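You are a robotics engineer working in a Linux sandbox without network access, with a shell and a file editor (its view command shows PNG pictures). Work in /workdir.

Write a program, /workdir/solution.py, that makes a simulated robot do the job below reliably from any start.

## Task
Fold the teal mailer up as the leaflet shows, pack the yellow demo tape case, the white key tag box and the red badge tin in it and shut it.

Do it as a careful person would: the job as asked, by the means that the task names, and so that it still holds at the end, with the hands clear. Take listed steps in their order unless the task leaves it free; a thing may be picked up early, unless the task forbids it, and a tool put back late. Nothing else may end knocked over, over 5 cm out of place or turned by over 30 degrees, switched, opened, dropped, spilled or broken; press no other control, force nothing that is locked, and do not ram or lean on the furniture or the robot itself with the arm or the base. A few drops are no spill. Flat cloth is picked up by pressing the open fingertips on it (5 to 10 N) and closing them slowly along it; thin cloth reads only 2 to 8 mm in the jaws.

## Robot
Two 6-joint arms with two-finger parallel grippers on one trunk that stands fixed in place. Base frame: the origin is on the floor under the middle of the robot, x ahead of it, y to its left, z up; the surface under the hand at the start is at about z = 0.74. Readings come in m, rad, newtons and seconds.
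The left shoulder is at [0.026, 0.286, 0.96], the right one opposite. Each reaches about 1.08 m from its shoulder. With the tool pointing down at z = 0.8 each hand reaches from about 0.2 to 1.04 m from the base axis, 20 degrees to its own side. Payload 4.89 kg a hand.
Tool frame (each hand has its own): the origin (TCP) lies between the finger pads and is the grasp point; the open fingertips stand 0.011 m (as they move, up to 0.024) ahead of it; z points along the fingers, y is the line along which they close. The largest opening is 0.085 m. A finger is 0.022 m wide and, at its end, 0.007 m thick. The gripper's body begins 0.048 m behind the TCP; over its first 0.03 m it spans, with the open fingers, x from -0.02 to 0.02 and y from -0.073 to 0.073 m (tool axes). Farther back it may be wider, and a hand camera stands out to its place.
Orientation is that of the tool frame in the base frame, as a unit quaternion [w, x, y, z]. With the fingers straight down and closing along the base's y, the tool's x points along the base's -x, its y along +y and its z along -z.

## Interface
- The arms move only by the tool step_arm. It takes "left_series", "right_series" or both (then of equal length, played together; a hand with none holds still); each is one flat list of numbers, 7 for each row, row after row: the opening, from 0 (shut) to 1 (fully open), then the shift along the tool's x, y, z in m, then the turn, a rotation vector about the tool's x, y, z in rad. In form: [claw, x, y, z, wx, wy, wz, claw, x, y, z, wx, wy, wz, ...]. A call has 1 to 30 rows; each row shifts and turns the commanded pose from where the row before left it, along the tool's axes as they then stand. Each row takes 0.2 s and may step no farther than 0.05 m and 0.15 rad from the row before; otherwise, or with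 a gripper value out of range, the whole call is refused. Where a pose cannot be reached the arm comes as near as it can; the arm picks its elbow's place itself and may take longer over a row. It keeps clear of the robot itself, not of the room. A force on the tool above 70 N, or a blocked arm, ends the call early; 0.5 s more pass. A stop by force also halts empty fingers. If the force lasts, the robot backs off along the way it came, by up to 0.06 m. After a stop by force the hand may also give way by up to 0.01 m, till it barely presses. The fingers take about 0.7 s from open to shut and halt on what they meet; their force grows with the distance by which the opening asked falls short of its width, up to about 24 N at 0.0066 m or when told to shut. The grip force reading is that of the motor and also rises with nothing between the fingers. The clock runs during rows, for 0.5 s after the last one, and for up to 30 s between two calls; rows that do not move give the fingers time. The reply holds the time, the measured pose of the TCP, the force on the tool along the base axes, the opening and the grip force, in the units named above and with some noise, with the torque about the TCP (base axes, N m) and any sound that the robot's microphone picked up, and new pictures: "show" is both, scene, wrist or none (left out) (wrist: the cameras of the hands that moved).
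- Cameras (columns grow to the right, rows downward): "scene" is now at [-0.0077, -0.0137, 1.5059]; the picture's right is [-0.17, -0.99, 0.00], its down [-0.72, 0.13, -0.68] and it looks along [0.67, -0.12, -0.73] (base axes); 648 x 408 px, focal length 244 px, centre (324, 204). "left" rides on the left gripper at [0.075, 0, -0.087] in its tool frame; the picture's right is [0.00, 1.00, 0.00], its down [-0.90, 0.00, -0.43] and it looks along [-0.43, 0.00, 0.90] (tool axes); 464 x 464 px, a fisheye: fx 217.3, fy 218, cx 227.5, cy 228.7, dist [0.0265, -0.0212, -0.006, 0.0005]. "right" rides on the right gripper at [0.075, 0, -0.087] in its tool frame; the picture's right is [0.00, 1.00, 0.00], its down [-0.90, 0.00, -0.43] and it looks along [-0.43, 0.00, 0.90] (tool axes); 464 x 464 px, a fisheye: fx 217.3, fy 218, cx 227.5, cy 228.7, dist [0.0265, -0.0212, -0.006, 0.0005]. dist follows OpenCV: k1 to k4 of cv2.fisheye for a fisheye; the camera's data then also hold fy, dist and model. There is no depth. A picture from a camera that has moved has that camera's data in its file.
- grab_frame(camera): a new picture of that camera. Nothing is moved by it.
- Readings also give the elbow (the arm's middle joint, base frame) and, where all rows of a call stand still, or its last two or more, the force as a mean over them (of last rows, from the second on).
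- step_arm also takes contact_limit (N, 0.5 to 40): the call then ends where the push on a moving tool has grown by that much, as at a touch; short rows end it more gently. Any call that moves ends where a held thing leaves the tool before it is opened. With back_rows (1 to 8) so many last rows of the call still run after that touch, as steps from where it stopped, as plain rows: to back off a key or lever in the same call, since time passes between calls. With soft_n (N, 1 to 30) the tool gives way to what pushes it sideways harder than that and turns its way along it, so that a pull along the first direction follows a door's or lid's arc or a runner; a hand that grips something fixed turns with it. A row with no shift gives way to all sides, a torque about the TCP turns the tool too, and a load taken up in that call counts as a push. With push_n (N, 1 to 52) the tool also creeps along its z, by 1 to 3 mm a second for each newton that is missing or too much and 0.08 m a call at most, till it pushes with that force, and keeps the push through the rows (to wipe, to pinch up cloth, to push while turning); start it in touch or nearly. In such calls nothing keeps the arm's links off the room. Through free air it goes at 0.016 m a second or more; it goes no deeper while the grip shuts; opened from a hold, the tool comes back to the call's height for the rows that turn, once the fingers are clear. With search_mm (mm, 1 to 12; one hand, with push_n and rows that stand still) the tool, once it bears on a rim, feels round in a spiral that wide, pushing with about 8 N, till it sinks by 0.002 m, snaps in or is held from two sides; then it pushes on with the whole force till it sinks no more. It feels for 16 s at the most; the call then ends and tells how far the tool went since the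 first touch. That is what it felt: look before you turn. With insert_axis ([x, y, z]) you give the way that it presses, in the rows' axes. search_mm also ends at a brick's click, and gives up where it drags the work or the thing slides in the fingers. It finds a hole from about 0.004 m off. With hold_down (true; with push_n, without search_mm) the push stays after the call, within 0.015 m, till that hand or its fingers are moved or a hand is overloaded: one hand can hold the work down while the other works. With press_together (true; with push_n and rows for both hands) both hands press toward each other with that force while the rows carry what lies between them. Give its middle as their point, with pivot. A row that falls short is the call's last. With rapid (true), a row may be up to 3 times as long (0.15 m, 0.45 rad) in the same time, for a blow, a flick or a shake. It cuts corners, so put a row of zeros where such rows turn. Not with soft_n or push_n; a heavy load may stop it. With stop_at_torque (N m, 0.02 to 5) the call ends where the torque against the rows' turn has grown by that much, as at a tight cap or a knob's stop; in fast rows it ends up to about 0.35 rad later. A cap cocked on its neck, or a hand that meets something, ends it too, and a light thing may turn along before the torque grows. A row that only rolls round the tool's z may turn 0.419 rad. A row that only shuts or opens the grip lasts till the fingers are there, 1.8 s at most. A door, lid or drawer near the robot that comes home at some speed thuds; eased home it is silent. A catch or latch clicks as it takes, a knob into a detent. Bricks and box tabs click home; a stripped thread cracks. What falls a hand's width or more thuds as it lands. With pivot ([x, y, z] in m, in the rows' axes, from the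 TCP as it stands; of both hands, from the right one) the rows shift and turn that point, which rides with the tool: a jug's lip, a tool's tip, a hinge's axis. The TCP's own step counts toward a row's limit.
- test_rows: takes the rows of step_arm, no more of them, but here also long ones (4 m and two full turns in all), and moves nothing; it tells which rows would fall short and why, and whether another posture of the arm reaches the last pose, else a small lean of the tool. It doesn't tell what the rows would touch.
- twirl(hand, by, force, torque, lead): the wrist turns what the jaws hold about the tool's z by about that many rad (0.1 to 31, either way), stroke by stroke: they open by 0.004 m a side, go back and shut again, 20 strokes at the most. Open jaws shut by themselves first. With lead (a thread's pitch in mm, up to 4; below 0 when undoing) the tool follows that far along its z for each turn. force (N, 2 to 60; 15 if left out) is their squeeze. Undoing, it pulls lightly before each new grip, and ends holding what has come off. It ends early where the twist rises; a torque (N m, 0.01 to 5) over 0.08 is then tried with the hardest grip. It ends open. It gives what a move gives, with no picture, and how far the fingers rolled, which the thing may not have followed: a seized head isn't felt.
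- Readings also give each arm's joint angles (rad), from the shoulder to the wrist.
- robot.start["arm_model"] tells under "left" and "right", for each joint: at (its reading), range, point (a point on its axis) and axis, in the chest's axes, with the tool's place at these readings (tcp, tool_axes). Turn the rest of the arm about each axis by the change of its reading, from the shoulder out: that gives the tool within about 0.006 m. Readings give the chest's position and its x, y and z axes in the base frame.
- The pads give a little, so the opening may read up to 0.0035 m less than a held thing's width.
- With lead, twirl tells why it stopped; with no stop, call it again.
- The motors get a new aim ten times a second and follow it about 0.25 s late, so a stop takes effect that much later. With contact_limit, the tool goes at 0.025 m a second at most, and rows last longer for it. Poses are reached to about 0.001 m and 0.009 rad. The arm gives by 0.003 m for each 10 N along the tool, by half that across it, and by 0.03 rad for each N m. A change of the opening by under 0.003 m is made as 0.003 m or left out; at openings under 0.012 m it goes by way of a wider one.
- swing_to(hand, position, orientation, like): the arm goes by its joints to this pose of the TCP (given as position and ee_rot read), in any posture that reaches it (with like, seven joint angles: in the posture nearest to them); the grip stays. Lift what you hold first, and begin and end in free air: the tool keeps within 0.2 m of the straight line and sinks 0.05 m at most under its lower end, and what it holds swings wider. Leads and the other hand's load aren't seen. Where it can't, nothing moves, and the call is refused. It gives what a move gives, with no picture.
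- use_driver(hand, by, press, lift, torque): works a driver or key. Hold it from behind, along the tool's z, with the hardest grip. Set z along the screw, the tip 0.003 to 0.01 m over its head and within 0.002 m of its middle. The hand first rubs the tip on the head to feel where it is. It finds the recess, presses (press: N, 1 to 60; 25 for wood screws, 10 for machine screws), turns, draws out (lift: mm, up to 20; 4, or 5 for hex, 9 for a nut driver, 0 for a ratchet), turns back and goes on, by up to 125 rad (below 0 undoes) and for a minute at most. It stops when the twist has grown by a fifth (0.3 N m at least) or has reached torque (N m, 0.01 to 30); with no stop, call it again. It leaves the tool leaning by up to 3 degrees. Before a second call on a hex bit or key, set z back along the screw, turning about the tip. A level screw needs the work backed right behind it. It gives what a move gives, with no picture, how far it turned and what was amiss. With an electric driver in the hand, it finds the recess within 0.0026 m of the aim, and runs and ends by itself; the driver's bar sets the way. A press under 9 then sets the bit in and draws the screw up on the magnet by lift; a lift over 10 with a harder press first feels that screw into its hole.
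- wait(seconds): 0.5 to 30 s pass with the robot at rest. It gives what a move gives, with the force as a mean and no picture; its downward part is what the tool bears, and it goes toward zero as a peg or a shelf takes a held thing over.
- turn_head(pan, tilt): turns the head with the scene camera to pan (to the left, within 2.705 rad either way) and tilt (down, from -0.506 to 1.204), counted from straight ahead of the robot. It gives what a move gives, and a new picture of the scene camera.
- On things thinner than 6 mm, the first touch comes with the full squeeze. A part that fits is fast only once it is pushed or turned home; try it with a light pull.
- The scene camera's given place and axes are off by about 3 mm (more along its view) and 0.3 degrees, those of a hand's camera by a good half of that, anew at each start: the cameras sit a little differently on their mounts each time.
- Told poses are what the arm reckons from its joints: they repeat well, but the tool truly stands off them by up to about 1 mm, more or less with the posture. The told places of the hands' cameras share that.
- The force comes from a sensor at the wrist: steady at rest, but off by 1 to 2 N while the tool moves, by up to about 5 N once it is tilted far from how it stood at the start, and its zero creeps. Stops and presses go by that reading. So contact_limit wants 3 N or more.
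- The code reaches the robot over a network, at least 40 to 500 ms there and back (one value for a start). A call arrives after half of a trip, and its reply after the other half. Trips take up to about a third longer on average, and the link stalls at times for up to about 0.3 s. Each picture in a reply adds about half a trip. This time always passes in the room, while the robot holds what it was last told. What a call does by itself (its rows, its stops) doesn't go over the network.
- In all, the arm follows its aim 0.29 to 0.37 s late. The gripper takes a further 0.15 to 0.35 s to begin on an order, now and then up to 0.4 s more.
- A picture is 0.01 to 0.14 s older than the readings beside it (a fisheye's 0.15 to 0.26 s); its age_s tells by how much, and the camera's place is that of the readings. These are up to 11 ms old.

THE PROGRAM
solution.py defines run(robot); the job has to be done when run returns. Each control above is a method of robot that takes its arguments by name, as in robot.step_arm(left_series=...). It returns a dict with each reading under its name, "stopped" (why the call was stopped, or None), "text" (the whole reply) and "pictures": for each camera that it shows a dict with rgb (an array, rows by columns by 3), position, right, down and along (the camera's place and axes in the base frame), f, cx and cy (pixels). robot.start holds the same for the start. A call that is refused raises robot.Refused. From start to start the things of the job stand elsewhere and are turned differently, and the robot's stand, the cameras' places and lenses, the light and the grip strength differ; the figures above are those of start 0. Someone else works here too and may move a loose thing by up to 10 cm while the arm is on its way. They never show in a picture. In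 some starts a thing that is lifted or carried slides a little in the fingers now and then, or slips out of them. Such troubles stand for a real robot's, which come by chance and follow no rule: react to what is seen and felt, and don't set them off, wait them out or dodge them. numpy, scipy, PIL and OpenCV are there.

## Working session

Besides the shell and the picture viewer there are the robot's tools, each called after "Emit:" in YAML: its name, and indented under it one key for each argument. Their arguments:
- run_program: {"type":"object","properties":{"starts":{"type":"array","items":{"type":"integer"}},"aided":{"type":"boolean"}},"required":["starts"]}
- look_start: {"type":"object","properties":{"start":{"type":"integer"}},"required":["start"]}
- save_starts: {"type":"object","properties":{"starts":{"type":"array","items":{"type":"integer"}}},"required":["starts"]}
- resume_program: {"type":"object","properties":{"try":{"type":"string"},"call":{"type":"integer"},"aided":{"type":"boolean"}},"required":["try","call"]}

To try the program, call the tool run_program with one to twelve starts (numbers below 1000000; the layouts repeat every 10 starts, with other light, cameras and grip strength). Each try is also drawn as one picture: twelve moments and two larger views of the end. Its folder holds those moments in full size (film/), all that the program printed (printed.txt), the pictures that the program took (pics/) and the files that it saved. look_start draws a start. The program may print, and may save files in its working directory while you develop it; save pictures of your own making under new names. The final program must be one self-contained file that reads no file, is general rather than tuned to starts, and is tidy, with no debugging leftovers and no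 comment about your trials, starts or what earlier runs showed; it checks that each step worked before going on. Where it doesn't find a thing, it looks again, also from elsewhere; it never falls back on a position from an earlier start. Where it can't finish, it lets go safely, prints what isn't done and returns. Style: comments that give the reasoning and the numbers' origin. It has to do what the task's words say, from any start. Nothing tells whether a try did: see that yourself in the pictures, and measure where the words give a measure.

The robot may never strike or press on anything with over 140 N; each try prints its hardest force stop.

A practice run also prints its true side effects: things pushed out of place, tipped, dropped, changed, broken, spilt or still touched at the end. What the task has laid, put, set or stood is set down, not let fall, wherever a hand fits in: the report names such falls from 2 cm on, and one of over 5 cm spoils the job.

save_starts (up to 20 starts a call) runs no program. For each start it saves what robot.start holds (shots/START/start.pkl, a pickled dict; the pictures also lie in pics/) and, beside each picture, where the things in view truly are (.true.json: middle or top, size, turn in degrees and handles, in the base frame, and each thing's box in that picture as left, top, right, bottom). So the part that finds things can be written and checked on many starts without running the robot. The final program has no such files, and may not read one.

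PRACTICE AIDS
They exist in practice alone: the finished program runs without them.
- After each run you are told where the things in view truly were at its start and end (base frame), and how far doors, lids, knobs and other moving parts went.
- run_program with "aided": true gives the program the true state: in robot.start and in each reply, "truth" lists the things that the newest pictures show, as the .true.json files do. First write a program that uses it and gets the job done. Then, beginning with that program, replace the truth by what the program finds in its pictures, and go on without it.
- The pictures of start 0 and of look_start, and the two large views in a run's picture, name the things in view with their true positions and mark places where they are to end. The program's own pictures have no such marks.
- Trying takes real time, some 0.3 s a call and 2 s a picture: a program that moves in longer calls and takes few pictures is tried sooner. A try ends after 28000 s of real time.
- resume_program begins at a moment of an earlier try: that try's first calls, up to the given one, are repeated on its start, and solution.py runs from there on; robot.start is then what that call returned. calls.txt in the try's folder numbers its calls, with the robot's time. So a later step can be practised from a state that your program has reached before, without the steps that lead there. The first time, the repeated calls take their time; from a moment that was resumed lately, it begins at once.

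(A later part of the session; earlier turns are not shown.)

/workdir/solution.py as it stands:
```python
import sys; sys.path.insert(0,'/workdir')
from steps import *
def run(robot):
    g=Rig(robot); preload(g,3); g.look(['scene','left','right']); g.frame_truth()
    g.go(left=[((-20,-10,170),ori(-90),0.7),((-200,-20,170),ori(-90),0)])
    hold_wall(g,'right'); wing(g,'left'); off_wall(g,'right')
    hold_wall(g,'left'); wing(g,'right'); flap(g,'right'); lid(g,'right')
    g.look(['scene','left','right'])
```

```bash
cd /workdir && cat lib.py && cat bak/sol_full.py
```

```text
import numpy as np, pickle, os, re
from scipy.spatial.transform import Rotation as Rot
np.set_printoptions(precision=1,suppress=True,linewidth=200)
A=np.array
import builtins
def print(*a):
    with open('log.txt','a') as f: builtins.print(*a,file=f)
def cs(a): return np.cos(np.radians(a))
def sn(a): return np.sin(np.radians(a))
def R_of(q): return Rot.from_quat([q[1],q[2],q[3],q[0]]).as_matrix()
def q_of(R):
    q=Rot.from_matrix(R).as_quat(); return [float(q[3]),float(q[0]),float(q[1]),float(q[2])]
def rot(ax,a): return Rot.from_euler(ax,a,degrees=True).as_matrix()
def unit(v): v=A(v,float); return v/np.linalg.norm(v)
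def tipz(g):
    """fingertip ahead of TCP (mm) at opening g (0..1)"""
    y=-5.7+42.7*g
    return 11+np.sqrt(57.5**2-y*y)-44
def ori(cam=-90,lean=0,to=0):
    """fingers down, camera on the side of azimuth cam (deg from +u), body leaned by lean toward azimuth to"""
    x=A([np.cos(np.radians(cam)),np.sin(np.radians(cam)),0]);z=A([0,0,-1.])
    R=np.stack([x,np.cross(z,x),z],1)
    ax=A([-np.sin(np.radians(to)),np.cos(np.radians(to)),0])
    return Rot.from_rotvec(ax*np.radians(lean)).as_matrix()@R
SHORT={'teal mailer ':'','right ':'R','left ':'L','front ':'F','back ':'B','outer wall':'out','inner wall':'in','wall top':'top','lid wing':'wing','tuck flap':'flap'}
class Rig:
    def __init__(s,robot):
        s.r=robot; s.last=robot.start; s.cmd={}; s.g={}; s.T={}; s.n=0; s.carry=False; s.held={}
        for h in ('left','right'):
            s.sync(h); s.g[h]=min(1,max(0,s.last[h+'_finger_gap']/0.085))
            if s.g[h]<0.02: s.g[h]=0
        s.fake='Fake' in str(robot); s.O=np.zeros(3); s.B=np.eye(3)
        s.take(robot.start)
    def ang(s,n): return s.T.get('teal mailer '+n,{}).get('now',90) if not s.fake else 90
    def take(s,r):
        for t in r.get('truth',[]) or []: s.T[t['name']]=t
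    def sync(s,h):
        s.cmd[h]=(A(s.last[h+'_position']),R_of(s.last[h+'_ee_rot']))
    def frame(s,c,yaw):
        s.O=A([c[0],c[1],0.74]); s.B=rot('z',yaw)
    def frame_truth(s):
        t=s.T['teal mailer']; 
        ax=s.T.get('teal mailer front wall')
        s.frame(t['centre'],t['yaw'])
    def W(s,p,R,g):
        """tip (mm, box frame) -> TCP pose in base"""
        Rw=s.B@R
        return s.O+s.B@A(p,float)/1000-Rw[:,2]*tipz(g)/1000,Rw
    def tip(s,h,cmd=False):
        p,R=s.cmd[h] if cmd else (A(s.last[h+'_position']),R_of(s.last[h+'_ee_rot']))
        return s.B.T@((p-s.O)*1000+R[:,2]*tipz(s.g[h]))
    def Rb(s,h): return s.B.T@s.cmd[h][1]
    def F(s,h): return s.B.T@A(s.last[h+'_contact_force'])
    def rows(s,h,wps,step,turn):
        p0,R0=s.cmd[h]; g0=s.g[h]; out=[]
        for wp in wps:
            p,R=wp[0],wp[1]; g=wp[2] if len(wp)>2 else g0
            p,R=s.W(p,R,g)
            rv=Rot.from_matrix(R0.T@R).as_rotvec()
            n=int(max(1,np.ceil(np.linalg.norm(p-p0)/(step/1000)-1e-6),np.ceil(np.linalg.norm(rv)/turn)))
            for i in range(1,n+1):
                out.append((p0+(p-p0)*i/n,R0@Rot.from_rotvec(rv*i/n).as_matrix(),g))
            p0,R0,g0=p,R,g
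        return out
    def lead(s,h,wp):
        p0,R0=s.cmd[h]; p,R,g=wp; rv=Rot.from_matrix(R0.T@R).as_rotvec()
        n=int(max(1,np.ceil(np.linalg.norm(p-p0)/0.04),np.ceil(np.linalg.norm(rv)/0.14)))
        return [(p0+(p-p0)*i/n,R0@Rot.from_rotvec(rv*i/n).as_matrix(),g) for i in range(1,n+1)]
    def series(s,h,poses):
        p0,R0=s.cmd[h]; out=[]
        for p,R,g in poses:
            out+=[g,*(R0.T@(p-p0)),*Rot.from_matrix(R0.T@R).as_rotvec()]
            p0,R0=p,R
        return [float(x) for x in out]
    def go(s,left=None,right=None,step=45,turn=0.14,still=0,quiet=False,**kw):
        for h,w in (('left',left),('right',right)):
            if w and s.held.get(h): s.release(h)
        P={h:s.rows(h,w,step,turn) for h,w in (('left',left),('right',right)) if w}
        n=max(len(v) for v in P.values())+still
        for h in P: P[h]+=[P[h][-1]]*(n-len(P[h]))
        i=-30
        while i+30<n:
            i+=30
            a={h+'_series':s.series(h,P[h][i:i+30]) for h in P}
            s.last=s.r.step_arm(**a,**kw); s.take(s.last); s.n+=1
            if s.last['stopped'] and 'left the tool' in s.last['text'] and not s.carry:
                k=int(re.search(r'in row (\d+)',s.last['text']).group(1))
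                for h in P: s.sync(h)
                near=min(range(i,min(n,i+k)),key=lambda j:sum(np.linalg.norm(P[h][j][0]-s.cmd[h][0]) for h in P))
                lead={h:s.lead(h,P[h][near]) for h in P}; m=max(len(v) for v in lead.values())
                for h in P: P[h]=lead[h]+[lead[h][-1]]*(m-len(lead[h]))+P[h][near+1:]
                n=len(P[h]); i=-30; continue
            for h in P:
                p,R,g=P[h][i:i+30][-1]; s.cmd[h]=(p,R); s.g[h]=g
            short='short' in s.last['text'] or 'reach' in s.last['text']
            if s.last['stopped'] or short or 'push_n' in kw:
                for h in P: s.sync(h)
            if s.last['stopped'] or short: break
        for h in P:
            off=np.linalg.norm(s.tip(h)-s.tip(h,1))
            if off>2.5 and np.linalg.norm(s.F(h))<5: print('   drift',h,s.tip(h)-s.tip(h,1))
        if not quiet:
            print('#%d'%s.n,' | '.join('%s %s F %s'%(h[0],s.tip(h),s.F(h))+(' gap %.1f'%(s.last[h+'_finger_gap']*1000) if s.last[h+'_finger_gap']>0.0005 else '') for h in P),s.extra())
        if short: raise RuntimeError(s.extra())
        return s.last
    def extra(s):
        return ' ; '.join(l for l in s.last['text'].split('\n') if not l.startswith(('left_','right_','clock','chest','head pan','left joints allow','right joints allow')))[:150]
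    def look(s,cams=('scene',),tag='',only=None):
        seen={}
        for c in cams:
            r=s.r.grab_frame(camera=c); s.take(r); s.n+=1
            for t in r.get('truth',[]) or []: seen[t['name']]=t
        o=[]
        for n,t in sorted(seen.items()):
            if 'now' in t:
                for k,v in SHORT.items(): n=n.replace(k,v)
                if (only is None and abs(t['now'])>0.5) or (only and n in only): o.append('%s %.0f'%(n,t['now']))
        m=seen.get('teal mailer')
        if m: o.append('box %s yaw %s tilt %s'%(s.B.T@(A(m['centre'])-s.O)*1000,m['yaw'],m['tilt']))
        print('   #%d'%s.n,tag,', '.join(o))
        assert not (m and m['centre'][2]<0.7)
        return r
    def hold(s,h,n=10):
        s.last=s.r.step_arm(**{h+'_series':[s.g[h],0,0,0,0,0,0]*6},push_n=n,hold_down=True,insert_axis=[float(x) for x in s.cmd[h][1].T@A([0,0,-1.])]); s.n+=1; s.sync(h)
        print('#%d hold'%s.n,h,s.tip(h),s.F(h),s.extra()); s.held[h]=True
    def release(s,h):
        s.held[h]=False
        for _ in range(5):
            up=s.cmd[h][1].T@A([0,0,0.011 if s.last[h+'_finger_gap']<0.001 else min(0.006,max(0.001,s.F(h)[2]/6000))]); z=s.tip(h)[2]
            s.last=s.r.step_arm(**{h+'_series':[s.g[h],*map(float,up),0,0,0]*2+[s.g[h],0,0,0,0,0,0]}); s.n+=1; s.sync(h)
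            if not s.last['stopped'] and s.F(h)[2]<4: break
        print('#%d release'%s.n,h,s.tip(h),s.F(h),s.extra())
    def push(s,h,d,n,limit=12,k=3.0):
        """move along d until the push reaches n newtons"""
        d=unit(d); went=0
        for _ in range(12):
            f=-s.F(h)@d
            if f>n-1 or went>=limit or s.fake: break
            x=min(3.5,max(1.0,(n-f)/k)); went+=x
            s.go(**{h:[(s.tip(h,1)+d*x,s.Rb(h))]},still=2,quiet=True)
        print('#%d push'%s.n,h,'went %.1f'%went,s.tip(h),s.F(h))
    def press(s,h,p,R,g=0,n=18,above=16):
        s.go(**{h:[((p[0],p[1],above),R,g)]},quiet=True)
        s.go(**{h:[((p[0],p[1],0),R,g)]},step=2,contact_limit=4,quiet=True)
        s.hold(h,n)
def aim(body,cam):
    """tool with its body along `body` from the tip, camera as near as can be to side `cam`"""
    z=-unit(body); x=A(cam,float); x=unit(x-z*(x@z))
    return np.stack([x,np.cross(z,x),z],1)
def slerp(R0,R1,t): return R0@Rot.from_rotvec(Rot.from_matrix(R0.T@R1).as_rotvec()*np.clip(t,0,1)).as_matrix()
def against(P,n,R,g=0):
    """tip position at which the fingertips' end touches, at P, a face with outward normal n"""
    n=unit(n); hy=42.6*g+7.5
    c=R[:,0]*11*np.clip(4*(R[:,0]@n),-1,1)+R[:,1]*hy*np.clip(4*(R[:,1]@n),-1,1)
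    p=A(P,float)+c
    return p+n*(11*abs(R[:,0]@n)+hy*abs(R[:,1]@n)-c@n)
import sys; sys.path.insert(0,'/workdir')
from steps import *
def run(robot):
    g=Rig(robot)
    drag(g); back_wall(g); front_wall(g)
    leave(g,'right'); grip_front(g,'left'); ears(g,'right')
    leave(g,'left'); grip_front(g,'right'); ears(g,'left')
    pull(g,'right',-20); upright(g,'left'); side_wall(g,'left')
    g.go(left=[((-220,-20,140),aim((-0.3,0,1),FRONT),0)])
    leave(g,'right'); grip_front(g,'left'); side_wall(g,'right')
    g.go(right=[((260,-20,160),aim((0.2,0,1),FRONT),0)])
    move_box(g,'left'); pack(g)
    g.go(left=[((-200,-20,170),ori(-90),0)])
    hold_wall(g,'right'); wing(g,'left'); off_wall(g,'right')
    hold_wall(g,'left'); wing(g,'right'); flap(g,'right'); lid(g,'right')
```

```bash
cd /workdir && cat steps.py
```

```text
from lib import *
IN=38
def target(g):
    b=g.T.get('order board') or {'centre':A(g.T['red badge tin']['centre'])-[0.01,0,0]}
    ex=round((b['centre'][0]-0.2)/0.05)*0.05
    return (ex+IN/1000,b['centre'][1]-0.07-0.244-0.03)
AX={'left':A([0.06,0.42]),'right':A([0.06,-0.42])}
def settruth(g,c=None,yaw=None):
    if g.fake and c is not None: g.T['teal mailer']=dict(g.T['teal mailer'],centre=list(c),yaw=yaw)
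    t=g.T['teal mailer']; g.frame(t['centre'],t['yaw'])
def touch(g,h,p,R,op=0,above=12,low=-4):
    g.go(**{h:[((p[0],p[1],above),R,op)]},quiet=True)
    g.go(**{h:[((p[0],p[1],low),R,op)]},step=2,contact_limit=3.5,quiet=True)
    return g.tip(h)[2] if not g.fake else 0
def drag(g):
    settruth(g); c1=A(target(g))
    def world(c,yaw,p): return A(c[:2])+rot('z',yaw)[:2,:2]@A(p)/1000
    for k in range(3):
        t=g.T['teal mailer']; c0=A(t['centre'][:2]); y0=t['yaw']
        L=world(c0,y0,(-162,79)); far=np.linalg.norm(L-AX['left'])-0.935
        if far<0: break
        R=ori(-90,12,-80)
        g.go(right=[((-162,79,90),R,0)])
        z=touch(g,'right',(-162,79),R)-0.5
        Lt=world(c1,-90,(-155,72)); d=unit(Lt-L)*min(far*1.3+0.02,np.linalg.norm(Lt-L)-0.03)
        db=g.B[:2,:2].T@d*1000
        r=A([146,-15.]); turn=-np.degrees((r[0]*db[1]-r[1]*db[0])/(140**2+r@r))
        g.go(right=[((-155,72,z),R),((-155+db[0],72+db[1],z),rot('z',turn)@R)],step=10)
        g.go(right=[((-159+db[0],76+db[1],z+3),rot('z',turn)@R),((-159+db[0],76+db[1],90),rot('z',turn)@R),((0,100,130),ori(-90))])
        g.look(['right'],only=['x'],tag='turn %.0f'%turn)
        settruth(g,world(L+d,y0+turn,(162,-79)),y0+turn)
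    Rl=ori(-90,6,-90); Rr=ori(-90)
    g.go(left=[((-162,79,110),Rl,0)],right=[((162,79,110),Rr,0)])
    zl=touch(g,'left',(-162,79),Rl)-0.5; zr=touch(g,'right',(162,79),Rr)-0.5
    print('table',zl,zr)
    Ls=[];Rs=[]
    for t in np.linspace(0,1,9):
        a=y0+(-90-y0)*min(1,t*1.3); c=c0+(c1-c0)*t
        M=rot('z',a-y0); o=g.B.T@A([*(c-c0),0])*1000
        Ls.append((o+M@[-154.5,72,zl],M@Rl)); Rs.append((o+M@[154.5,71.5,zr],M@Rr))
    n=max(np.linalg.norm(Ls[2][0]-Ls[1][0]),np.linalg.norm(Rs[2][0]-Rs[1][0])); m=int(np.ceil(n/8))
    def dense(W): return [W[0]]*3+[(a[0]+(b[0]-a[0])*i/m,slerp(a[1],b[1],i/m)) for a,b in zip(W,W[1:]) for i in range(1,m+1)]
    g.go(left=dense(Ls),right=dense(Rs),still=2)
    g.frame(c1,-90)
    g.go(left=[((-159,77,zl+2),Rl),((-159,77,110),Rl)],right=[((159,77,zr+2),Rr),((159,77,110),Rr)])
    g.look(['right'],only=['x'])
    t=g.T['teal mailer']
    if not g.fake:
        assert np.linalg.norm(A(t['centre'][:2])-c1)<0.006 and abs(t['yaw']+90)<2
        g.frame_truth()
def bw(a,r,u,R,off=0):
    n=A([0,sn(a),-cs(a)]); P=A([u,59+r*cs(a),1.4+r*sn(a)])+n*(1.4+off)
    return against(P,n,R)
def fw(a,r,u,R,off=0):
    n=A([0,-sn(a),-cs(a)]); P=A([u,-59-r*cs(a),1.4+r*sn(a)])+n*(1.4+off)
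    return against(P,n,R)

FRONT=(0,-1,0)
def back_wall(g,top=158):
    R0=aim((0.9,-0.03,0.43),(0,0,1)); R2=aim((0.45,0.35,0.82),(-1,0,0))
    Rl=aim((-0.25,-0.7,1),FRONT); Rs=aim((-0.25,-0.5,1),FRONT)
    g.go(left=[((-20,-115,110),Rs,0),((-20,-115,14),Rs,0)],right=[((125,280,120),R0,0),((110,280,18),R0,0)])
    g.go(left=[((-20,-115,-17),Rs,0)],step=4,still=2)
    g.go(right=[((45,280,18),R0,0)],step=12)
    g.go(left=[((-20,-115,14),Rs,0)],step=5)
    g.go(left=[((-20,-100,50),Rs,0),((10,-5,45),Rl,0)])
    g.press('left',(10,-5),Rl,0,32,above=22)
    def lift(a,r=218,u=45):
        R=slerp(R0,R2,(a-70)/45)
        return (bw(a,r,u,R),R)
    g.go(right=[lift(a) for a in range(10,121,10)],step=15,still=6); g.look()
    g.go(right=[lift(a) for a in range(110,49,-10)],step=20)
    def over(a): return (bw(a,np.interp(a,(118,135,160),(70,64,48)),-15,R2),R2)
    Rh=aim((-0.35,-0.1,1),(-1,0,0))
    g.go(left=[((-30,-30,60),Rl),((-192,-3,45),Rh)])
    g.press('left',(-190,-3),Rh,0,38,above=18)
    g.go(right=[lift(a) for a in range(60,101,10)]+[lift(108,218,40),lift(114,190,30),lift(116,130,15),lift(118,70,-10)],step=15)
    g.go(right=[over(a) for a in (126,135,145,top)],step=5,still=2); g.look()
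    g.r.wait(seconds=6); g.go(right=[over(top)]); g.look()
    g.go(right=[over(a) for a in (150,145,135,125,115)]+[((10,90,62),R2),((60,140,70),R2),((220,130,140),R2)],step=8); g.look()
def front_wall(g,top=158):
    F0=aim((-0.3,-0.65,1),FRONT); F1=aim((-0.3,-0.45,1),FRONT); F2=aim((-0.35,-0.25,1),FRONT)
    Rh=aim((0.35,-0.12,1),FRONT)
    g.go(left=[((-195,-5,60),g.Rb('left')),((-190,-100,120),aim((-0.3,-0.2,1),(-1,-1,0))),((-100,-160,80),F0),((-35,-160,40),F0)],right=[((260,60,140),aim((0.35,0,1),(-1,-1,0))),((240,-5,100),Rh,0)])
    g.go(right=[((90,0,50),Rh,0)])
    g.press('right',(58,2),Rh,0,30,above=20)
    g.go(left=[((-35,-150,-22),F0),((-35,-126,-24),F0)],step=15)
    def lift(a):
        R=slerp(F0,F1,(a-40)/50); return (fw(a,58,-30,R,max(0,55-a)/3.5),R)
    g.go(left=[lift(a) for a in range(0,101,10)],step=8,still=3); g.look()
    g.go(left=[lift(a) for a in range(90,39,-10)],step=10)
    g.go(right=[((62,2,30),Rh),((190,-3,30),Rh)])
    g.press('right',(190,-3),Rh,0,38,above=18); g.look()
    def over(a):
        R=slerp(F1,F2,(a-90)/50); return (fw(a,np.interp(a,(90,118,135,160),(58,67,63,48)),-30,R),R)
    g.go(left=[lift(a) for a in range(50,91,10)],step=8)
    g.go(left=[over(a) for a in (100,110,118,126,135,145,top)],step=5,still=2); g.look()
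    g.r.wait(seconds=6); g.go(left=[over(top)]); g.look()
    g.go(left=[over(a) for a in (150,145,135,125,110,95,80)]+[((-35,-115,70),F1),((-60,-115,120),F1)],step=8); g.look(['scene','right','left'])

def SU(h): return 1 if h=='right' else -1
def ear_path(su,sv,wall):
    """fingertip path round the ear's hinge; su: side, sv: -1 front, +1 back"""
    R=aim((su,0,0.95),FRONT)
    up=A([0,sv*cs(wall),sn(wall)]); inw=A([0,-sv*sn(wall),cs(wall)]); out=A([su,0,0.])
    def at(e,r=44,off=0):
        d=out*cs(e)+inw*sn(e); n=out*sn(e)-inw*cs(e)
        P=A([su*90.5,sv*59,1.4])+up*15+d*r+n*(1.4+off)
        return (against(P,n,R),R)
    return R,at
def ears(g,h,top=152):
    su=SU(h)
    for sv in (-1,1):
        R,at=ear_path(su,sv,90 if sv<0 else 85); p=at(-36,44,8)[0]
        g.go(**{h:[((su*215,0,110),R,0),((su*200,p[1],80),R),(p,R)]})
        nm=['RL'[h=='left']+'FB'[sv>0]+'ear','FB'[sv>0]+'wall']
        g.go(**{h:[at(e) for e in range(-30,61,15)]},step=8); pass
        g.go(**{h:[at(e) for e in list(range(75,top-5,15))+[top]]},step=8); pass
        g.r.wait(seconds=6)
        g.go(**{h:[at(e) for e in range(top-15,70,-15)]+[((su*150,sv*15,50),R)]},step=12); g.look(['scene','left','right'])
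    g.go(**{h:[((su*215,0,110),R,0)]})
def upright(g,h):
    su=SU(h); R=aim((su,0,0.95),FRONT)
    g.go(**{h:[((su*215,60,150),R,0),((su*195,150,145),R),((su*120,150,140),R)]})
    g.go(**{h:[((su*120,100,140),R)]},step=15)
    g.go(**{h:[((su*120,59,140),R)]},step=5,still=2); g.look(['scene','left','right'])
    g.go(**{h:[((su*120,80,140),R)]},step=3)
    g.go(**{h:[((su*130,100,140),R),((su*200,100,150),R),((su*220,0,140),R)]}); g.look(['scene','left','right'])
def grip_front(g,h):
    su=SU(h); R=aim((su*0.3,0,1),(su,0,0))
    g.go(**{h:[((su*75,-62,140),R,0.5),((su*45,-62,90),R,0.5),((su*33,-60,46),R,0.5)]})
    g.go(**{h:[((su*33,-59,46),R,0)]},still=4)
    g.look(['scene','left','right'])
    if not g.fake: g.frame_truth()
def leave(g,h):
    su=SU(h)
    if g.held.get(h): g.release(h)
    p=g.tip(h,1); R=g.Rb(h); op=0
    if abs(p[1]+59)<12: op=0.4; g.go(**{h:[(p+[0,0,1],R,op)]},still=3)
    g.go(**{h:[(p-R[:,2]*70,R,op),((su*220,-20,140),R,op)]})
def side_wall(g,h):
    su=SU(h)
    def tool(lean): return aim((su*sn(lean),0,cs(lean)),FRONT)
    def lift(a,r,v):
        R=tool(52-a*0.08); n=A([su*sn(a),0,-cs(a)])
        return (against(A([su*(93.3+r*cs(a)),v,1.4+r*sn(a)])+n*1.4,n,R),R,0)
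    def finger(u,w,lean,gap):
        """inner finger's pad edge at (u,w)"""
        R=tool(lean); return (A([su*(u+gap/2*cs(lean)),0,w-gap/2*sn(lean)]),R,gap/85)
    R=tool(52)
    g.go(**{h:[((su*275,-55,60),R,0),((su*262,-55,-24),R),((su*230,-52,-24),R)]},step=25)
    g.go(**{h:[lift(a,133,min(0,-45+max(0,a-20))) for a in range(0,91,10)]},step=10)
    g.go(**{h:[finger(82,132,45,0),finger(68,125,42,0),finger(52,112,38,0)]},step=8)
    g.go(**{h:[finger(52,112,38,x) for x in (15,30,45,60,68)]},step=8,still=2)
    g.go(**{h:[finger(39,94,30,68),finger(34,74,20,68)]},step=6)
    nm='RL'[su<0]; L=lambda: g.look([h],only=[nm+'in',nm+'top',nm+'out','Bwall'])
    g.go(**{h:[finger(33,59,12,66),finger(37,45,5,60),finger(41,38,0,56)]},step=5); L()
    g.go(**{h:[finger(97-x,w,0,x) for x,w in ((52,33),(48,28),(44,24),(40,20),(36,17),(33,15))]},still=2); L()
    g.go(**{h:[finger(96-x,w,0,x) for x,w in ((28,16),(24,18),(20,20),(16,20),(12,19)) for _ in range(3)]})
    g.go(**{h:[finger(89.8,19,0,0)]},still=4); L()
    g.go(**{h:[finger(89.8-20,19,0,40)]},still=3); L()
    assert g.fake or g.ang(('right' if su>0 else 'left')+' inner wall')>85
    g.go(**{h:[finger(89.8-20,92,0,40)]})
    g.go(**{h:[finger(88.5,88,0,0)]},still=3)
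    g.go(**{h:[finger(88.5,70,0,0)]},step=2,contact_limit=4)
    g.hold(h,20); L()
    g.release(h)
    g.go(**{h:[finger(89,110,0,0)]}); L()
def pull(g,h,dv):
    g.go(**{h:[(g.tip(h,1)+[0,dv,0],g.Rb(h))]},step=6,still=1)
    g.O=g.O+g.B@A([0,dv,0])/1000
    g.look(['scene','left','right'])
    if not g.fake: g.frame_truth()
def move_box(g,h):
    c=A([0.685,target(g)[1]+0.11,0.74])
    d=g.B.T@(c-g.O)*1000; p=g.tip(h,1); R=g.Rb(h)
    g.go(**{h:[(p+[0,min(d[1],80),0],R),(p+d,R)]},step=12,still=2)
    g.O=c; g.look(['scene',h],only=['x'])
    if not g.fake: g.frame_truth()
    p=g.tip(h,1)
    g.go(**{h:[(p,R,0.4)]},still=3)
    g.go(**{h:[(p-R[:,2]*70,R,0.4)]})
def loc(g,name):
    t=g.T[name]; return g.B.T@(A(t['centre'])-g.O)*1000, t['yaw']-np.degrees(np.arctan2(g.B[1,0],g.B[0,0]))
def wrap(a,lo,span=180): return (a-lo)%span+lo
def pack(g):
    h='left'; g.carry=True
    def show(n):
        g.look([h,'scene'],only=['x']); p,a=loc(g,n); print('   ',n,p,round(a),'tilt',g.T[n]['tilt'])
    def one(n,Rp,width,zt,spot,Rs,floor):
        p,_=loc(g,n); op=min(1,(width+24)/85)
        g.go(left=[((-240,-20,150),slerp(g.Rb(h),Rp,0.5),op),(A((p[0],p[1],9+zt))-Rp[:,2]*(100-zt),Rp,op)])
        g.go(left=[((p[0],p[1],9+zt),Rp,op)],step=15,still=1)
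        g.go(left=[((p[0],p[1],9+zt),Rp,width/85)])
        k=(tipz(0)-tipz(width/85))*Rp[:,2]
        g.go(left=[(A((p[0],p[1],9+zt))+k,Rp,0)],still=3)
        k2=(tipz(0)-tipz(width/85))*Rs[:,2]
        g.go(left=[(A((p[0],p[1],50+zt))+k,Rp)],step=20); show(n)
        up=A((spot[0],spot[1]-12*(zt<10),floor+zt+100))
        g.go(left=[(A((-240,min(0,up[1]),110+zt))+k2,Rs),(up+k2,Rs)],step=30); show(n)
        g.go(left=[(A((spot[0],spot[1],floor+zt+8))+k2,Rs)],step=12)
        g.go(left=[(A((spot[0],spot[1],floor+zt-6))+k2,Rs)],step=2,contact_limit=3)
        q=g.tip(h,1)-k2; op=min(1,(width+9)/85)
        g.go(left=[(q,Rs,op)],still=4)
        g.go(left=[(q-Rs[:,2]*(100-zt*0.6),Rs,op)],step=15); show(n)
    n='yellow demo tape case'; a=wrap(loc(g,n)[1],-270)
    one(n,ori(a,16,a),17,49,(0,-27),ori(-180,16,-180),2.8)
    n='white key tag box'; a=wrap(loc(g,n)[1]+90,-190)
    one(n,ori(a,8,a),74,4,(0,22),ori(-90,8,-90),2.8)
    one('red badge tin',ori(-90,8,-90),54,4,(0,22),ori(-90,8,-90),19.8)
    g.carry=False
def preload(g,n):
    import json
    for c in ('scene','left','right'):
        for t in json.load(open(f'/workdir/shots/{n}/pics/000_{c}.true.json'))['things']:
            if 'mailer' not in t['name']: g.T.setdefault(t['name'],t)
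def hold_wall(g,h):
    su=SU(h); R=aim(along(15),FRONT); p=A([su*89.8,-30,50])
    g.go(**{h:[((su*200,-50,150),R,0.33),(p-R[:,2]*50,R,0.33)]})
    g.go(**{h:[(p,R,0.33)]},step=12)
    g.go(**{h:[(p,R,0)]},still=4); g.look(['scene'],only=['x'])
def off_wall(g,h):
    su=SU(h); R=g.Rb(h); p=g.tip(h,1)
    g.go(**{h:[(p,R,0.3)]},still=3)
    g.go(**{h:[(p-R[:,2]*50,R),((su*220,-50,150),R)]},step=25)
def wing_path(su):
    R=aim((su*sn(60),0,cs(60)),FRONT)
    def at(e,r=45,off=0):
        d=A([su*cs(e),-sn(e),0]); n=A([su*sn(e),cs(e),0])
        return (against(A([su*82,59,118])+d*r+n*(1.4+off),n,R),R)
    return R,at
def wing(g,h,top=158):
    su=SU(h); R,at=wing_path(su); p=at(-5,45,8)[0]; nm='RL'[su<0]+'wing'
    g.go(**{h:[((su*230,0,150),R,0),((su*210,p[1],140),R),(p,R)]})
    g.go(**{h:[at(e) for e in (0,15,30)]},step=6); g.look(['scene'],only=[nm,'lid'])
    g.go(**{h:[at(e) for e in list(range(45,top-5,15))+[top]]},step=8,still=2); g.look(['scene'],only=[nm,'lid'])
    g.r.wait(seconds=6)
    g.go(**{h:[at(e) for e in range(top-15,70,-15)]+[((su*150,10,130),R),((su*220,-20,150),R)]},step=10); g.look(['scene',h],only=[nm,'lid'])
def along(t): return A([0,-sn(t),cs(t)])
def outer(t): return A([0,cs(t),sn(t)])
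def corner(l): return A([0,59,72.7])+114.7*along(l)
def flap_pose(su,l,f,r=42,op=0): return (corner(l)+r*along(l+f)+[su*40,0,0],aim(along(l+f),(su,0,0)),op)
def flap(g,h,top=80):
    su=SU(h); P=lambda *a: flap_pose(su,*a)
    g.go(**{h:[((su*200,-20,290),P(0,0)[1],0.45),P(0,0,105,0.45)]})
    g.go(**{h:[P(0,0,42,0.45)]},step=15)
    g.go(**{h:[P(0,0)]},still=4); g.look(['scene'],only=['flap','lid'])
    g.go(**{h:[P(0,f) for f in range(5,top+1,5)]},still=1); g.look(['scene'],only=['flap','lid'])
    g.r.wait(seconds=4)
    g.go(**{h:[P(0,f) for f in range(top-5,39,-5)]})
    g.go(**{h:[P(0,40,42,0.35)]},still=3)
    g.go(**{h:[P(0,40,100,0.35)]},step=15); g.look(['scene'],only=['flap','lid'])
def straddle(su,l,f,lean,r=45,slack=0,up=0):
    """near finger on the flap r from its crease, far finger `slack` off the lid"""
    R=aim(along(lean),(su,0,0)); y=outer(lean); n=outer(l+f)
    a=corner(l)+r*along(l+f)+1.4*n
    if y@n>0: a=a+n*7.5*(y@n)
    m=outer(l); gap=min(70,((corner(l)+1.4*m-a)@m)/(y@m)+slack)
    return (a+y*gap/2+[0,0,up],R,gap/85)
def lid_path(su):
    S=lambda *a,**k: straddle(su,*a,**k)
    bend=[S(l,f,0,slack=14) for l,f in ((2,40),(5,50),(7,60),(8,70),(8,80),(8,90),(8,100),(8,108))]+[S(9,113,0,slack=6),S(10,113,0)]
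    close=[S(l,113,np.interp(l,(10,25,62),(0,0,27))) for l in range(14,63,3)]
    return S(0,40,0,slack=14,up=25),bend,close
def lid(g,h):
    o='left' if h=='right' else 'right'; su=SU(h); start,bend,close=lid_path(su); L=lambda: g.look(['scene',h],only=['flap','lid','Rwing','Lwing'])
    off_wall(g,o)
    g.go(**{h:[(start[0]+[0,-20,30],start[1],start[2]),start]})
    g.go(**{h:bend[:5]},step=6,still=1); L()
    g.go(**{h:bend[5:]},step=6,still=3); L()
    g.go(**{h:close[:6]},step=5,still=1); L()
    g.go(**{h:close[6:13]},step=5,still=1); L()
    g.go(**{h:close[13:]},step=4,still=1); L()
    p,R,op=close[-1]; b=p+outer(27)*op*85/2
    def far(b,lean,gap=78): return (b-outer(lean)*gap/2,aim(along(lean),(su,0,0)),gap/85)
    g.go(**{h:[far(b,27,x) for x in np.linspace(op*85,78,6)]},still=2); L()
    g.go(**{h:[far(A([0,b[1]+3,77]),12)]},step=4,still=2); L()
    p=g.tip(h,1); R=aim((0,0,1),FRONT)
    g.go(**{h:[(p+[0,0,15],g.Rb(h)),(p+[0,0,70],g.Rb(h))]},step=12); L()
    g.go(**{h:[((0,-40,130),R,0),((0,-40,90),R,0)]})
    g.go(**{h:[((0,-40,68),R,0)]},step=2,contact_limit=10); L()
    g.r.wait(seconds=6); L()
    g.go(**{h:[((0,-40,85),R,0)]},step=4)
    g.go(**{h:[((0,-40,170),R,0)]}); L()
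    g.r.wait(seconds=20); L()
```

```bash
cd /workdir && cat geo.py && cat dry.py && cat tools/vw.py && cat tools/sheet.py
```

```text
import numpy as np
from kin import rod
A=np.array
TH=2.8
def mir(P,su=1,sv=1): return [(su*u,sv*v) for u,v in P]
EAR=[(90.5,62.5),(142,62.5),(146,66),(146,111.5),(121,126),(90.5,127)]
WING=[(82,134),(92,135),(105,141),(120,152),(133,166),(144,182),(144,215),(82,238)]
PAN={'base':(None,None,None,[(-93.3,-59),(93.3,-59),(93.3,59),(-93.3,59)]),
 'Fwall':('base',(0,-59),(0,-1),[(-90.5,-59),(90.5,-59),(90.5,-130),(-90.5,-130)]),
 'Bwall':('base',(0,59),(0,1),[(-90.5,59),(90.5,59),(90.5,130.3),(-90.5,130.3)]),
 'lid':('Bwall',(0,130.3),(0,1),[(-82,130.3),(82,130.3),(82,245),(-82,245)]),
 'flap':('lid',(0,245),(0,1),[(-77.5,245),(77.5,245),(77.5,293),(72.5,305),(60.5,310),(-60.5,310),(-72.5,305),(-77.5,293)])}
for S,s in (('R',1),('L',-1)):
    PAN[S+'Fear']=('Fwall',(s*90.5,0),(s,0),mir(EAR,s,-1))
    PAN[S+'Bear']=('Bwall',(s*90.5,0),(s,0),mir(EAR,s,1))
    PAN[S+'wing']=('lid',(s*82,0),(s,0),mir(WING,s))
    PAN[S+'out']=('base',(s*93.3,0),(s,0),mir([(93.3,-60.5),(164.3,-60.5),(164.3,60.5),(93.3,60.5)],s))
    PAN[S+'top']=(S+'out',(s*164.3,0),(s,0),mir([(164.3,-55.5),(171.3,-55.5),(171.3,55.5),(164.3,55.5)],s))
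    PAN[S+'in']=(S+'top',(s*171.3,0),(s,0),mir([(171.3,-55.5),(242,-53.3),(242,53.3),(171.3,55.5)],s))
def frames(ang):
    F={}
    for n,(par,p,d,P) in PAN.items():
        if par is None: F[n]=(np.eye(3),A([0,0,TH/2])); continue
        R=rod(A([d[1],-d[0],0.]),np.radians(ang.get(n,0))); p=A([*p,0.])
        Rp,tp=F[par]; F[n]=(Rp@R,tp+Rp@(p-R@p))
    return F
def sd(P,poly):
    poly=A(poly,float); a=poly; b=np.roll(poly,-1,0); e=b-a
    w=P[:,None,:2]-a; t=np.clip((w*e).sum(-1)/(e*e).sum(-1),0,1)
    d=np.linalg.norm(w-t[...,None]*e,axis=-1).min(1)
    cr=e[:,0]*w[...,1]-e[:,1]*w[...,0]; ins=(cr>=0).all(1)|(cr<=0).all(1)
    d=np.where(ins,-d,d); h=np.abs(P[:,2])-TH/2
    return np.where((d>0)&(h>0),np.hypot(d,h),np.maximum(d,h))
def tipz(g):
    y=-5.7+42.7*g
    return 11+np.sqrt(57.5**2-y*y)-44
def prism(poly,hx,st=3.):
    poly=A(poly,float); pts=[]
    for a,b in zip(poly,np.roll(poly,-1,0)):
        n=int(np.linalg.norm(b-a)/st)+1
        pts+=[a+(b-a)*i/n for i in range(n)]
    pts=A(pts); xs=np.linspace(-hx,hx,int(2*hx/st)+2)
    return A([(x,*p) for x in xs for p in pts])
def link(a,b,r,hx):
    a=A(a);b=A(b);d=(b-a)/np.linalg.norm(b-a);n=A([-d[1],d[0]])
    return prism([a+r*n,b+r*n,b+r*d,b-r*n,a-r*n,a-r*d],hx)
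def cyl(r,z0,z1,st=5):
    return A([(r*np.cos(t),r*np.sin(t),z) for t in np.arange(0,6.28,st/r) for z in np.arange(z0,z1+.1,st)])
_c={}
def grip(g):
    """surface points, relative to the middle of the fingertips, tool axes"""
    g=round(g,2)
    if g in _c: return _c[g]
    y=42.6*g; T=tipz(g); th=0.8*(1-g)
    de=(30.6+31.5*np.cos(th)+4.1*np.sin(th),54.9+31.5*np.sin(th)-4.1*np.cos(th)-138.4-T)
    half={'pad':prism([(y,0),(y+7.5,0),(y+7.5,-37.5),(y,-37.5)],11,2),
      'foll':prism([(y+7.5,-12),(y+13,-18),(y+15,-40),(y+30,-47),(y+30,-56),(y+2,-50),(y+2,-38)],12),
      'spring':link((13.2,-77.5-T),(y+7.7,-44.5),6,19.5),
      'coup':np.vstack([link((y+25.7,-51),de,6,13),link((30.6,-83.5-T),de,7,13)])}
    o={k:np.vstack([v,v*[1,-1,1]]) for k,v in half.items()}
    o['body']=np.vstack([prism([(-38,-63-T),(38,-63-T),(42,-95-T),(-42,-95-T)],30,4),cyl(39,-142-T,-88-T)])
    o['cam']=prism([(-22,-75-T),(22,-75-T),(22,-120-T),(-22,-120-T)],28,5)+[67,0,0]
    o['wrist']=cyl(42,-300-T,-142-T,8)
    _c[g]=o; return o
def clear(p,R,g,ang,edge=-30,lim=6,other=None):
    F=frames(ang); out=[]
    for k,pts in grip(g).items():
        W=pts@R.T+A(p,float)
        for n,(Rp,tp) in F.items():
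            L=(W-tp)@Rp; d=sd(L,PAN[n][3])
            if d.min()<lim: out.append('%s/%s %.0f'%(k,n,d.min()))
        d=np.maximum(W[:,2],edge-W[:,1]).min()
        if d<lim: out.append('%s/table %.0f'%(k,d))
    if other is not None:
        from scipy.spatial import cKDTree
        O=np.vstack(list(grip(other[2]).values()))@other[1].T+A(other[0],float)
        W=np.vstack(list(grip(g).values()))@R.T+A(p,float)
        d=cKDTree(O).query(W[::3])[0].min()
        if d<40: out.append('HANDS %.0f'%d)
    return out
def sweep(W,ang,edge=-38,lim=6,skip=(),n=6):
    from lib import slerp
    worst={}
    for j,(a,b) in enumerate(zip(W,W[1:] or W)):
        for t in np.linspace(0,1,n):
            ga=a[2] if len(a)>2 else 0; gb=b[2] if len(b)>2 else 0
            for c in clear(A(a[0])*(1-t)+A(b[0])*t,slerp(a[1],b[1],t),ga*(1-t)+gb*t,ang,edge,lim):
                k,d=c.split()
                if any(s in k for s in skip): continue
                if k not in worst or float(d)<worst[k][0]: worst[k]=(float(d),round(j+t,1))
    return worst
import sys,os,traceback; sys.path.insert(0,'/workdir')
import kin, solution
os.makedirs('/tmp/dry',exist_ok=True); os.chdir('/tmp/dry')
for s in sys.argv[1:] or range(10):
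    if os.path.exists('log.txt'): os.remove('log.txt')
    try: solution.run(kin.Fake(int(s))); print(s,'ok',end='; ')
    except kin.Reach as e:
        tb=[f for f in traceback.extract_tb(e.__traceback__) if 'steps' in f.filename or 'solution' in f.filename]
        print('\n',s,e,[(f.name,f.lineno) for f in tb])
import numpy as np, cv2, json, sys
def load(path):
    c=json.load(open(path.replace('.png','.json')))
    c={k:(np.array(v) if isinstance(v,list) else v) for k,v in c.items()}
    c['rgb']=cv2.imread(path)[:,:,::-1].copy()
    return c
def project(c,P):
    d=P-c['position']
    x,y,z=d@c['right'],d@c['down'],d@c['along']
    if c.get('model')=='fisheye':
        r=np.hypot(x,y); th=np.arctan2(r,z); k=c['dist']
        td=th*(1+k[0]*th**2+k[1]*th**4+k[2]*th**6+k[3]*th**8)
        s=td/np.maximum(r,1e-9)
        return np.stack([c['cx']+c['f']*s*x,c['cy']+c['fy']*s*y],-1)
    return np.stack([c['cx']+c['f']*x/z,c['cy']+c['f']*y/z],-1)
def plane(c,O,U,V,ur,vr,res):
    u=np.arange(ur[0],ur[1],res);v=np.arange(vr[1],vr[0],-res)
    P=O+u[None,:,None]*U+v[:,None,None]*V
    px=project(c,P).astype(np.float32)
    return cv2.remap(c['rgb'],px[...,0],px[...,1],cv2.INTER_CUBIC)
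def pin(c,fov=90,n=900,d=None):
    a=c['along'] if d is None else d/np.linalg.norm(d)
    r=c['right']-a*(a@c['right']); r/=np.linalg.norm(r); dn=np.cross(a,r)
    t=np.tan(np.radians(fov/2))
    return plane(c,c['position']+a,r,-dn,(-t,t),(-t,t),2*t/n)
def save(p,im): cv2.imwrite(p,np.ascontiguousarray(im[:,:,::-1]))
import sys,glob; sys.path.insert(0,'/workdir/tools')
from vw import *
# sheet.py run pattern... : contact sheet; scene pictures are cropped round the mailer
run=sorted(glob.glob('/workdir/runs/'+sys.argv[1]+'*'))[-1]
fs=sorted(glob.glob(run+'/pics/*.png')); sel=sys.argv[2:]
if not sel: print([f.split('/')[-1][:-4] for f in fs]); sys.exit()
out=[]
for k in sel:
    if k.startswith('@'):
        i=[int(x) if x else None for x in k[1:].split(':')]
        out+=fs[slice(*i)] if len(i)>1 else [fs[i[0]]]
    else: out+=[f for f in fs if f.split('/')[-1].startswith(k)]
T=[]; S=464 if len(out)>2 else 640
for f in out:
    c=load(f); im=c['rgb']
    if 'scene' in f:
        st=int(run.split('start')[1].split('_')[0])%10
        P=np.array([[.58,.63,.48,.48,.63,.63,.48,.63,.53,.63][st]+0.05,[-.27,-.27,-.22,-.22,-.22,-.22,-.12,-.17,-.07,-.22][st],0.8])
        im=pin(c,40,S,P-c['position'])[:S,:S]
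    else: im=cv2.resize(im,(S,S),interpolation=cv2.INTER_CUBIC)
    im=np.ascontiguousarray(im); cv2.putText(im,f.split('/')[-1][:-4],(5,20),0,0.6,(255,255,0),2); T.append(im)
n=min(3,len(T))
while len(T)%n: T.append(T[0]*0)
save('/workdir/pics/s.png',np.vstack([np.hstack(T[i:i+n]) for i in range(0,len(T),n)]))
```

```bash
cd /workdir && cp bak/sol_full.py solution.py && python dry.py && nproc && free -g | head -2 && cat kin.py && cat shots/3/pics/000_scene.true.json | head -c 2500
```

```text
0 ok; 1 ok; 2 ok; 3 ok; 4 ok; 5 ok; 6 ok; 7 ok; 8 ok; 9 ok; 2
               total        used        free      shared  buff/cache   available
Mem:               3           0           3           0           0           3
import numpy as np, pickle
from scipy.spatial.transform import Rotation as Rot
A=np.array
def rod(a,t):
    K=A([[0,-a[2],a[1]],[a[2],0,-a[0]],[-a[1],a[0],0]])
    return np.eye(3)+np.sin(t)*K+(1-np.cos(t))*K@K
class Arm:
    def __init__(s,m):
        k=[0,1,3,4,5,6]
        s.at=A(m['at'])[k]; s.rg=A(m['range'])[k]; s.pt=A(m['point'])[k]+[0,0,0.96]; s.ax=A(m['axis'])[k]
        s.ax/=np.linalg.norm(s.ax,axis=1)[:,None]
        s.tcp=A(m['tcp'])+[0,0,0.96]; s.R=A(m['tool_axes']).T
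    def fk(s,q):
        R=np.eye(3);t=np.zeros(3);P=[];X=[]
        for i in range(6):
            P.append(R@s.pt[i]+t);X.append(R@s.ax[i])
            Ri=rod(s.ax[i],q[i]-s.at[i])
            t=t+R@(s.pt[i]-Ri@s.pt[i]);R=R@Ri
        return R@s.tcp+t,R@s.R,A(P),A(X)
    def ik(s,p,R,q):
        q=A(q,float)
        for _ in range(40):
            p0,R0,P,X=s.fk(q)
            e=np.r_[p-p0,0.2*Rot.from_matrix(R@R0.T).as_rotvec()]
            if np.linalg.norm(e)<1e-4: return q,True
            J=np.vstack([np.cross(X,p0-P).T,0.2*X.T])
            dq=J.T@np.linalg.solve(J@J.T+1e-5*np.eye(6),e)
            q=np.clip(q+dq*min(1,0.3/np.abs(dq).max()),s.rg[:,0],s.rg[:,1])
        return q,False
class Reach(Exception): pass
class Fake:
    """dry run: follows the rows kinematically and reports what is out of reach"""
    def __init__(s,start,truth=None):
        import json
        s.start=pickle.load(open(f'/workdir/shots/{start}/start.pkl','rb'))
        T={}
        for c in ('scene','left','right'):
            for t in json.load(open(f'/workdir/shots/{start}/pics/000_{c}.true.json'))['things']: T[t['name']]=t
        s.start['truth']=list(T.values())
        s.arm={h:Arm(s.start['arm_model'][h]) for h in ('left','right')}
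        s.q={h:s.arm[h].at.copy() for h in s.arm}
        s.pose={h:s.arm[h].fk(s.q[h])[:2] for h in s.arm}
        s.g={h:1. for h in s.arm}; s.n=0; s.hist=[]
    def reply(s):
        r=dict(s.start); r['stopped']=None; r['text']=''
        for h in s.arm:
            p,R=s.pose[h]; q=Rot.from_matrix(R).as_quat()
            r[h+'_position']=list(p); r[h+'_ee_rot']=[q[3],*q[:3]]; r[h+'_finger_gap']=s.g[h]*0.085
            r[h+'_joint angles']=list(np.insert(s.q[h],2,0))
        return r
    def step_arm(s,left_series=None,right_series=None,**kw):
        s.n+=1
        S={h:A(v).reshape(-1,7) for h,v in (('left',left_series),('right',right_series)) if v}
        bad={}
        for i in range(len(next(iter(S.values())))):
            for h,v in S.items():
                row=v[i]; p,R=s.pose[h]
                assert np.linalg.norm(row[1:4])<=0.05 and np.linalg.norm(row[4:])<=0.15,(s.n,row)
                s.pose[h]=(p+R@row[1:4],R@Rot.from_rotvec(row[4:]).as_matrix()); s.g[h]=row[0]
                s.q[h],ok=s.arm[h].ik(*s.pose[h],s.q[h])
                if not ok or s.q[h][2]<0.2 or abs(np.sin(s.q[h][4]))<0.2: bad.setdefault(h,(i,ok,np.round(s.q[h],2).tolist()))
            s.hist.append((s.n,i,{h:(s.q[h].copy(),*s.pose[h],s.g[h]) for h in s.arm}))
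        if bad: raise Reach('call %d REACH %s'%(s.n,bad))
        return s.reply()
    def grab_frame(s,camera): s.n+=1; return s.reply()
    def wait(s,seconds): s.n+=1; return s.reply()
{"time_s": 0.0, "things": [{"name": "teal mailer", "centre": [0.672, -0.256, 0.741], "size": [0.186, 0.118, 0.003], "yaw": -108.0, "tilt": 0, "foot_top_z": [0.74, 0.743], "box": [342, 170, 401, 203]}, {"name": "yellow demo tape case", "centre": [0.733, 0.123, 0.783], "size": [0.109, 0.017, 0.069], "yaw": -89.0, "tilt": 0, "foot_top_z": [0.749, 0.818], "box": [238, 163, 275, 184]}, {"name": "teal mailer inside", "top": [0.676, -0.257, 0.743], "size": [0.142, 0.091], "yaw": -108.0}, {"name": "white key tag box", "centre": [0.554, 0.165, 0.757], "size": [0.074, 0.04, 0.017], "yaw": -14.0, "tilt": 0, "foot_top_z": [0.749, 0.766], "box": [232, 211, 254, 235]}, {"name": "red badge tin", "centre": [0.653, 0.122, 0.758], "size": [0.054, 0.054, 0.018], "yaw": -89.0, "tilt": 0, "foot_top_z": [0.749, 0.767], "box": [249, 189, 267, 205]}, {"name": "green patch plug", "centre": [0.762, 0.268, 0.754], "size": [0.011, 0.011, 0.046], "yaw": -90.0, "tilt": 90, "foot_top_z": [0.748, 0.761]}, {"name": "yellow patch plug", "centre": [0.762, 0.228, 0.754], "size": [0.011, 0.011, 0.046], "yaw": -90.0, "tilt": 90, "foot_top_z": [0.748, 0.761]}, {"name": "red patch plug", "centre": [0.762, 0.308, 0.754], "size": [0.011, 0.011, 0.046], "yaw": -90.0, "tilt": 90, "foot_top_z": [0.748, 0.761]}, {"name": "blue patch plug", "centre": [0.762, 0.348, 0.754], "size": [0.011, 0.011, 0.046], "yaw": -90.0, "tilt": 90, "foot_top_z": [0.748, 0.761]}, {"name": "order board", "centre": [0.643, 0.121, 0.744], "size": [0.14, 0.26, 0.009], "yaw": -89.0, "tilt": 0, "foot_top_z": [0.74, 0.749], "box": [235, 171, 283, 238]}, {"name":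 "orange patch plug", "centre": [0.762, 0.388, 0.754], "size": [0.011, 0.011, 0.046], "yaw": -90.0, "tilt": 90, "foot_top_z": [0.748, 0.761]}, {"name": "purple patch plug", "centre": [0.762, 0.428, 0.754], "size": [0.011, 0.011, 0.046], "yaw": -90.0, "tilt": 90, "foot_top_z": [0.748, 0.761]}, {"name": "green patch lead", "centre": [0.895, 0.268, 0.752], "corners": [[1.007, 0.268, 0.754], [0.783, 0.268, 0.754], [0.783, 0.268, 0.754], [1.007, 0.268, 0.754]], "top_z": 0.755, "box": [216, 132, 223, 171]}, {"name": "yellow patch lead", "centre": [0.895, 0.228, 0.752], "corners": [[1.007, 0.228, 0.754], [0.783, 0.228, 0.754], [0.783, 0.228, 0.754], [1.007, 0.228, 0.754]], "top_z": 0.755, "box": [227, 131, 233, 171]}, {"name": "red patch lead", "centre": [0.895, 0.308, 0.752], "corners": [[1.007, 0.308, 0.754], [0.783, 0.308, 0.754], [0.783, 0.308, 0.754], [1.007, 0.308, 0.754]],
```

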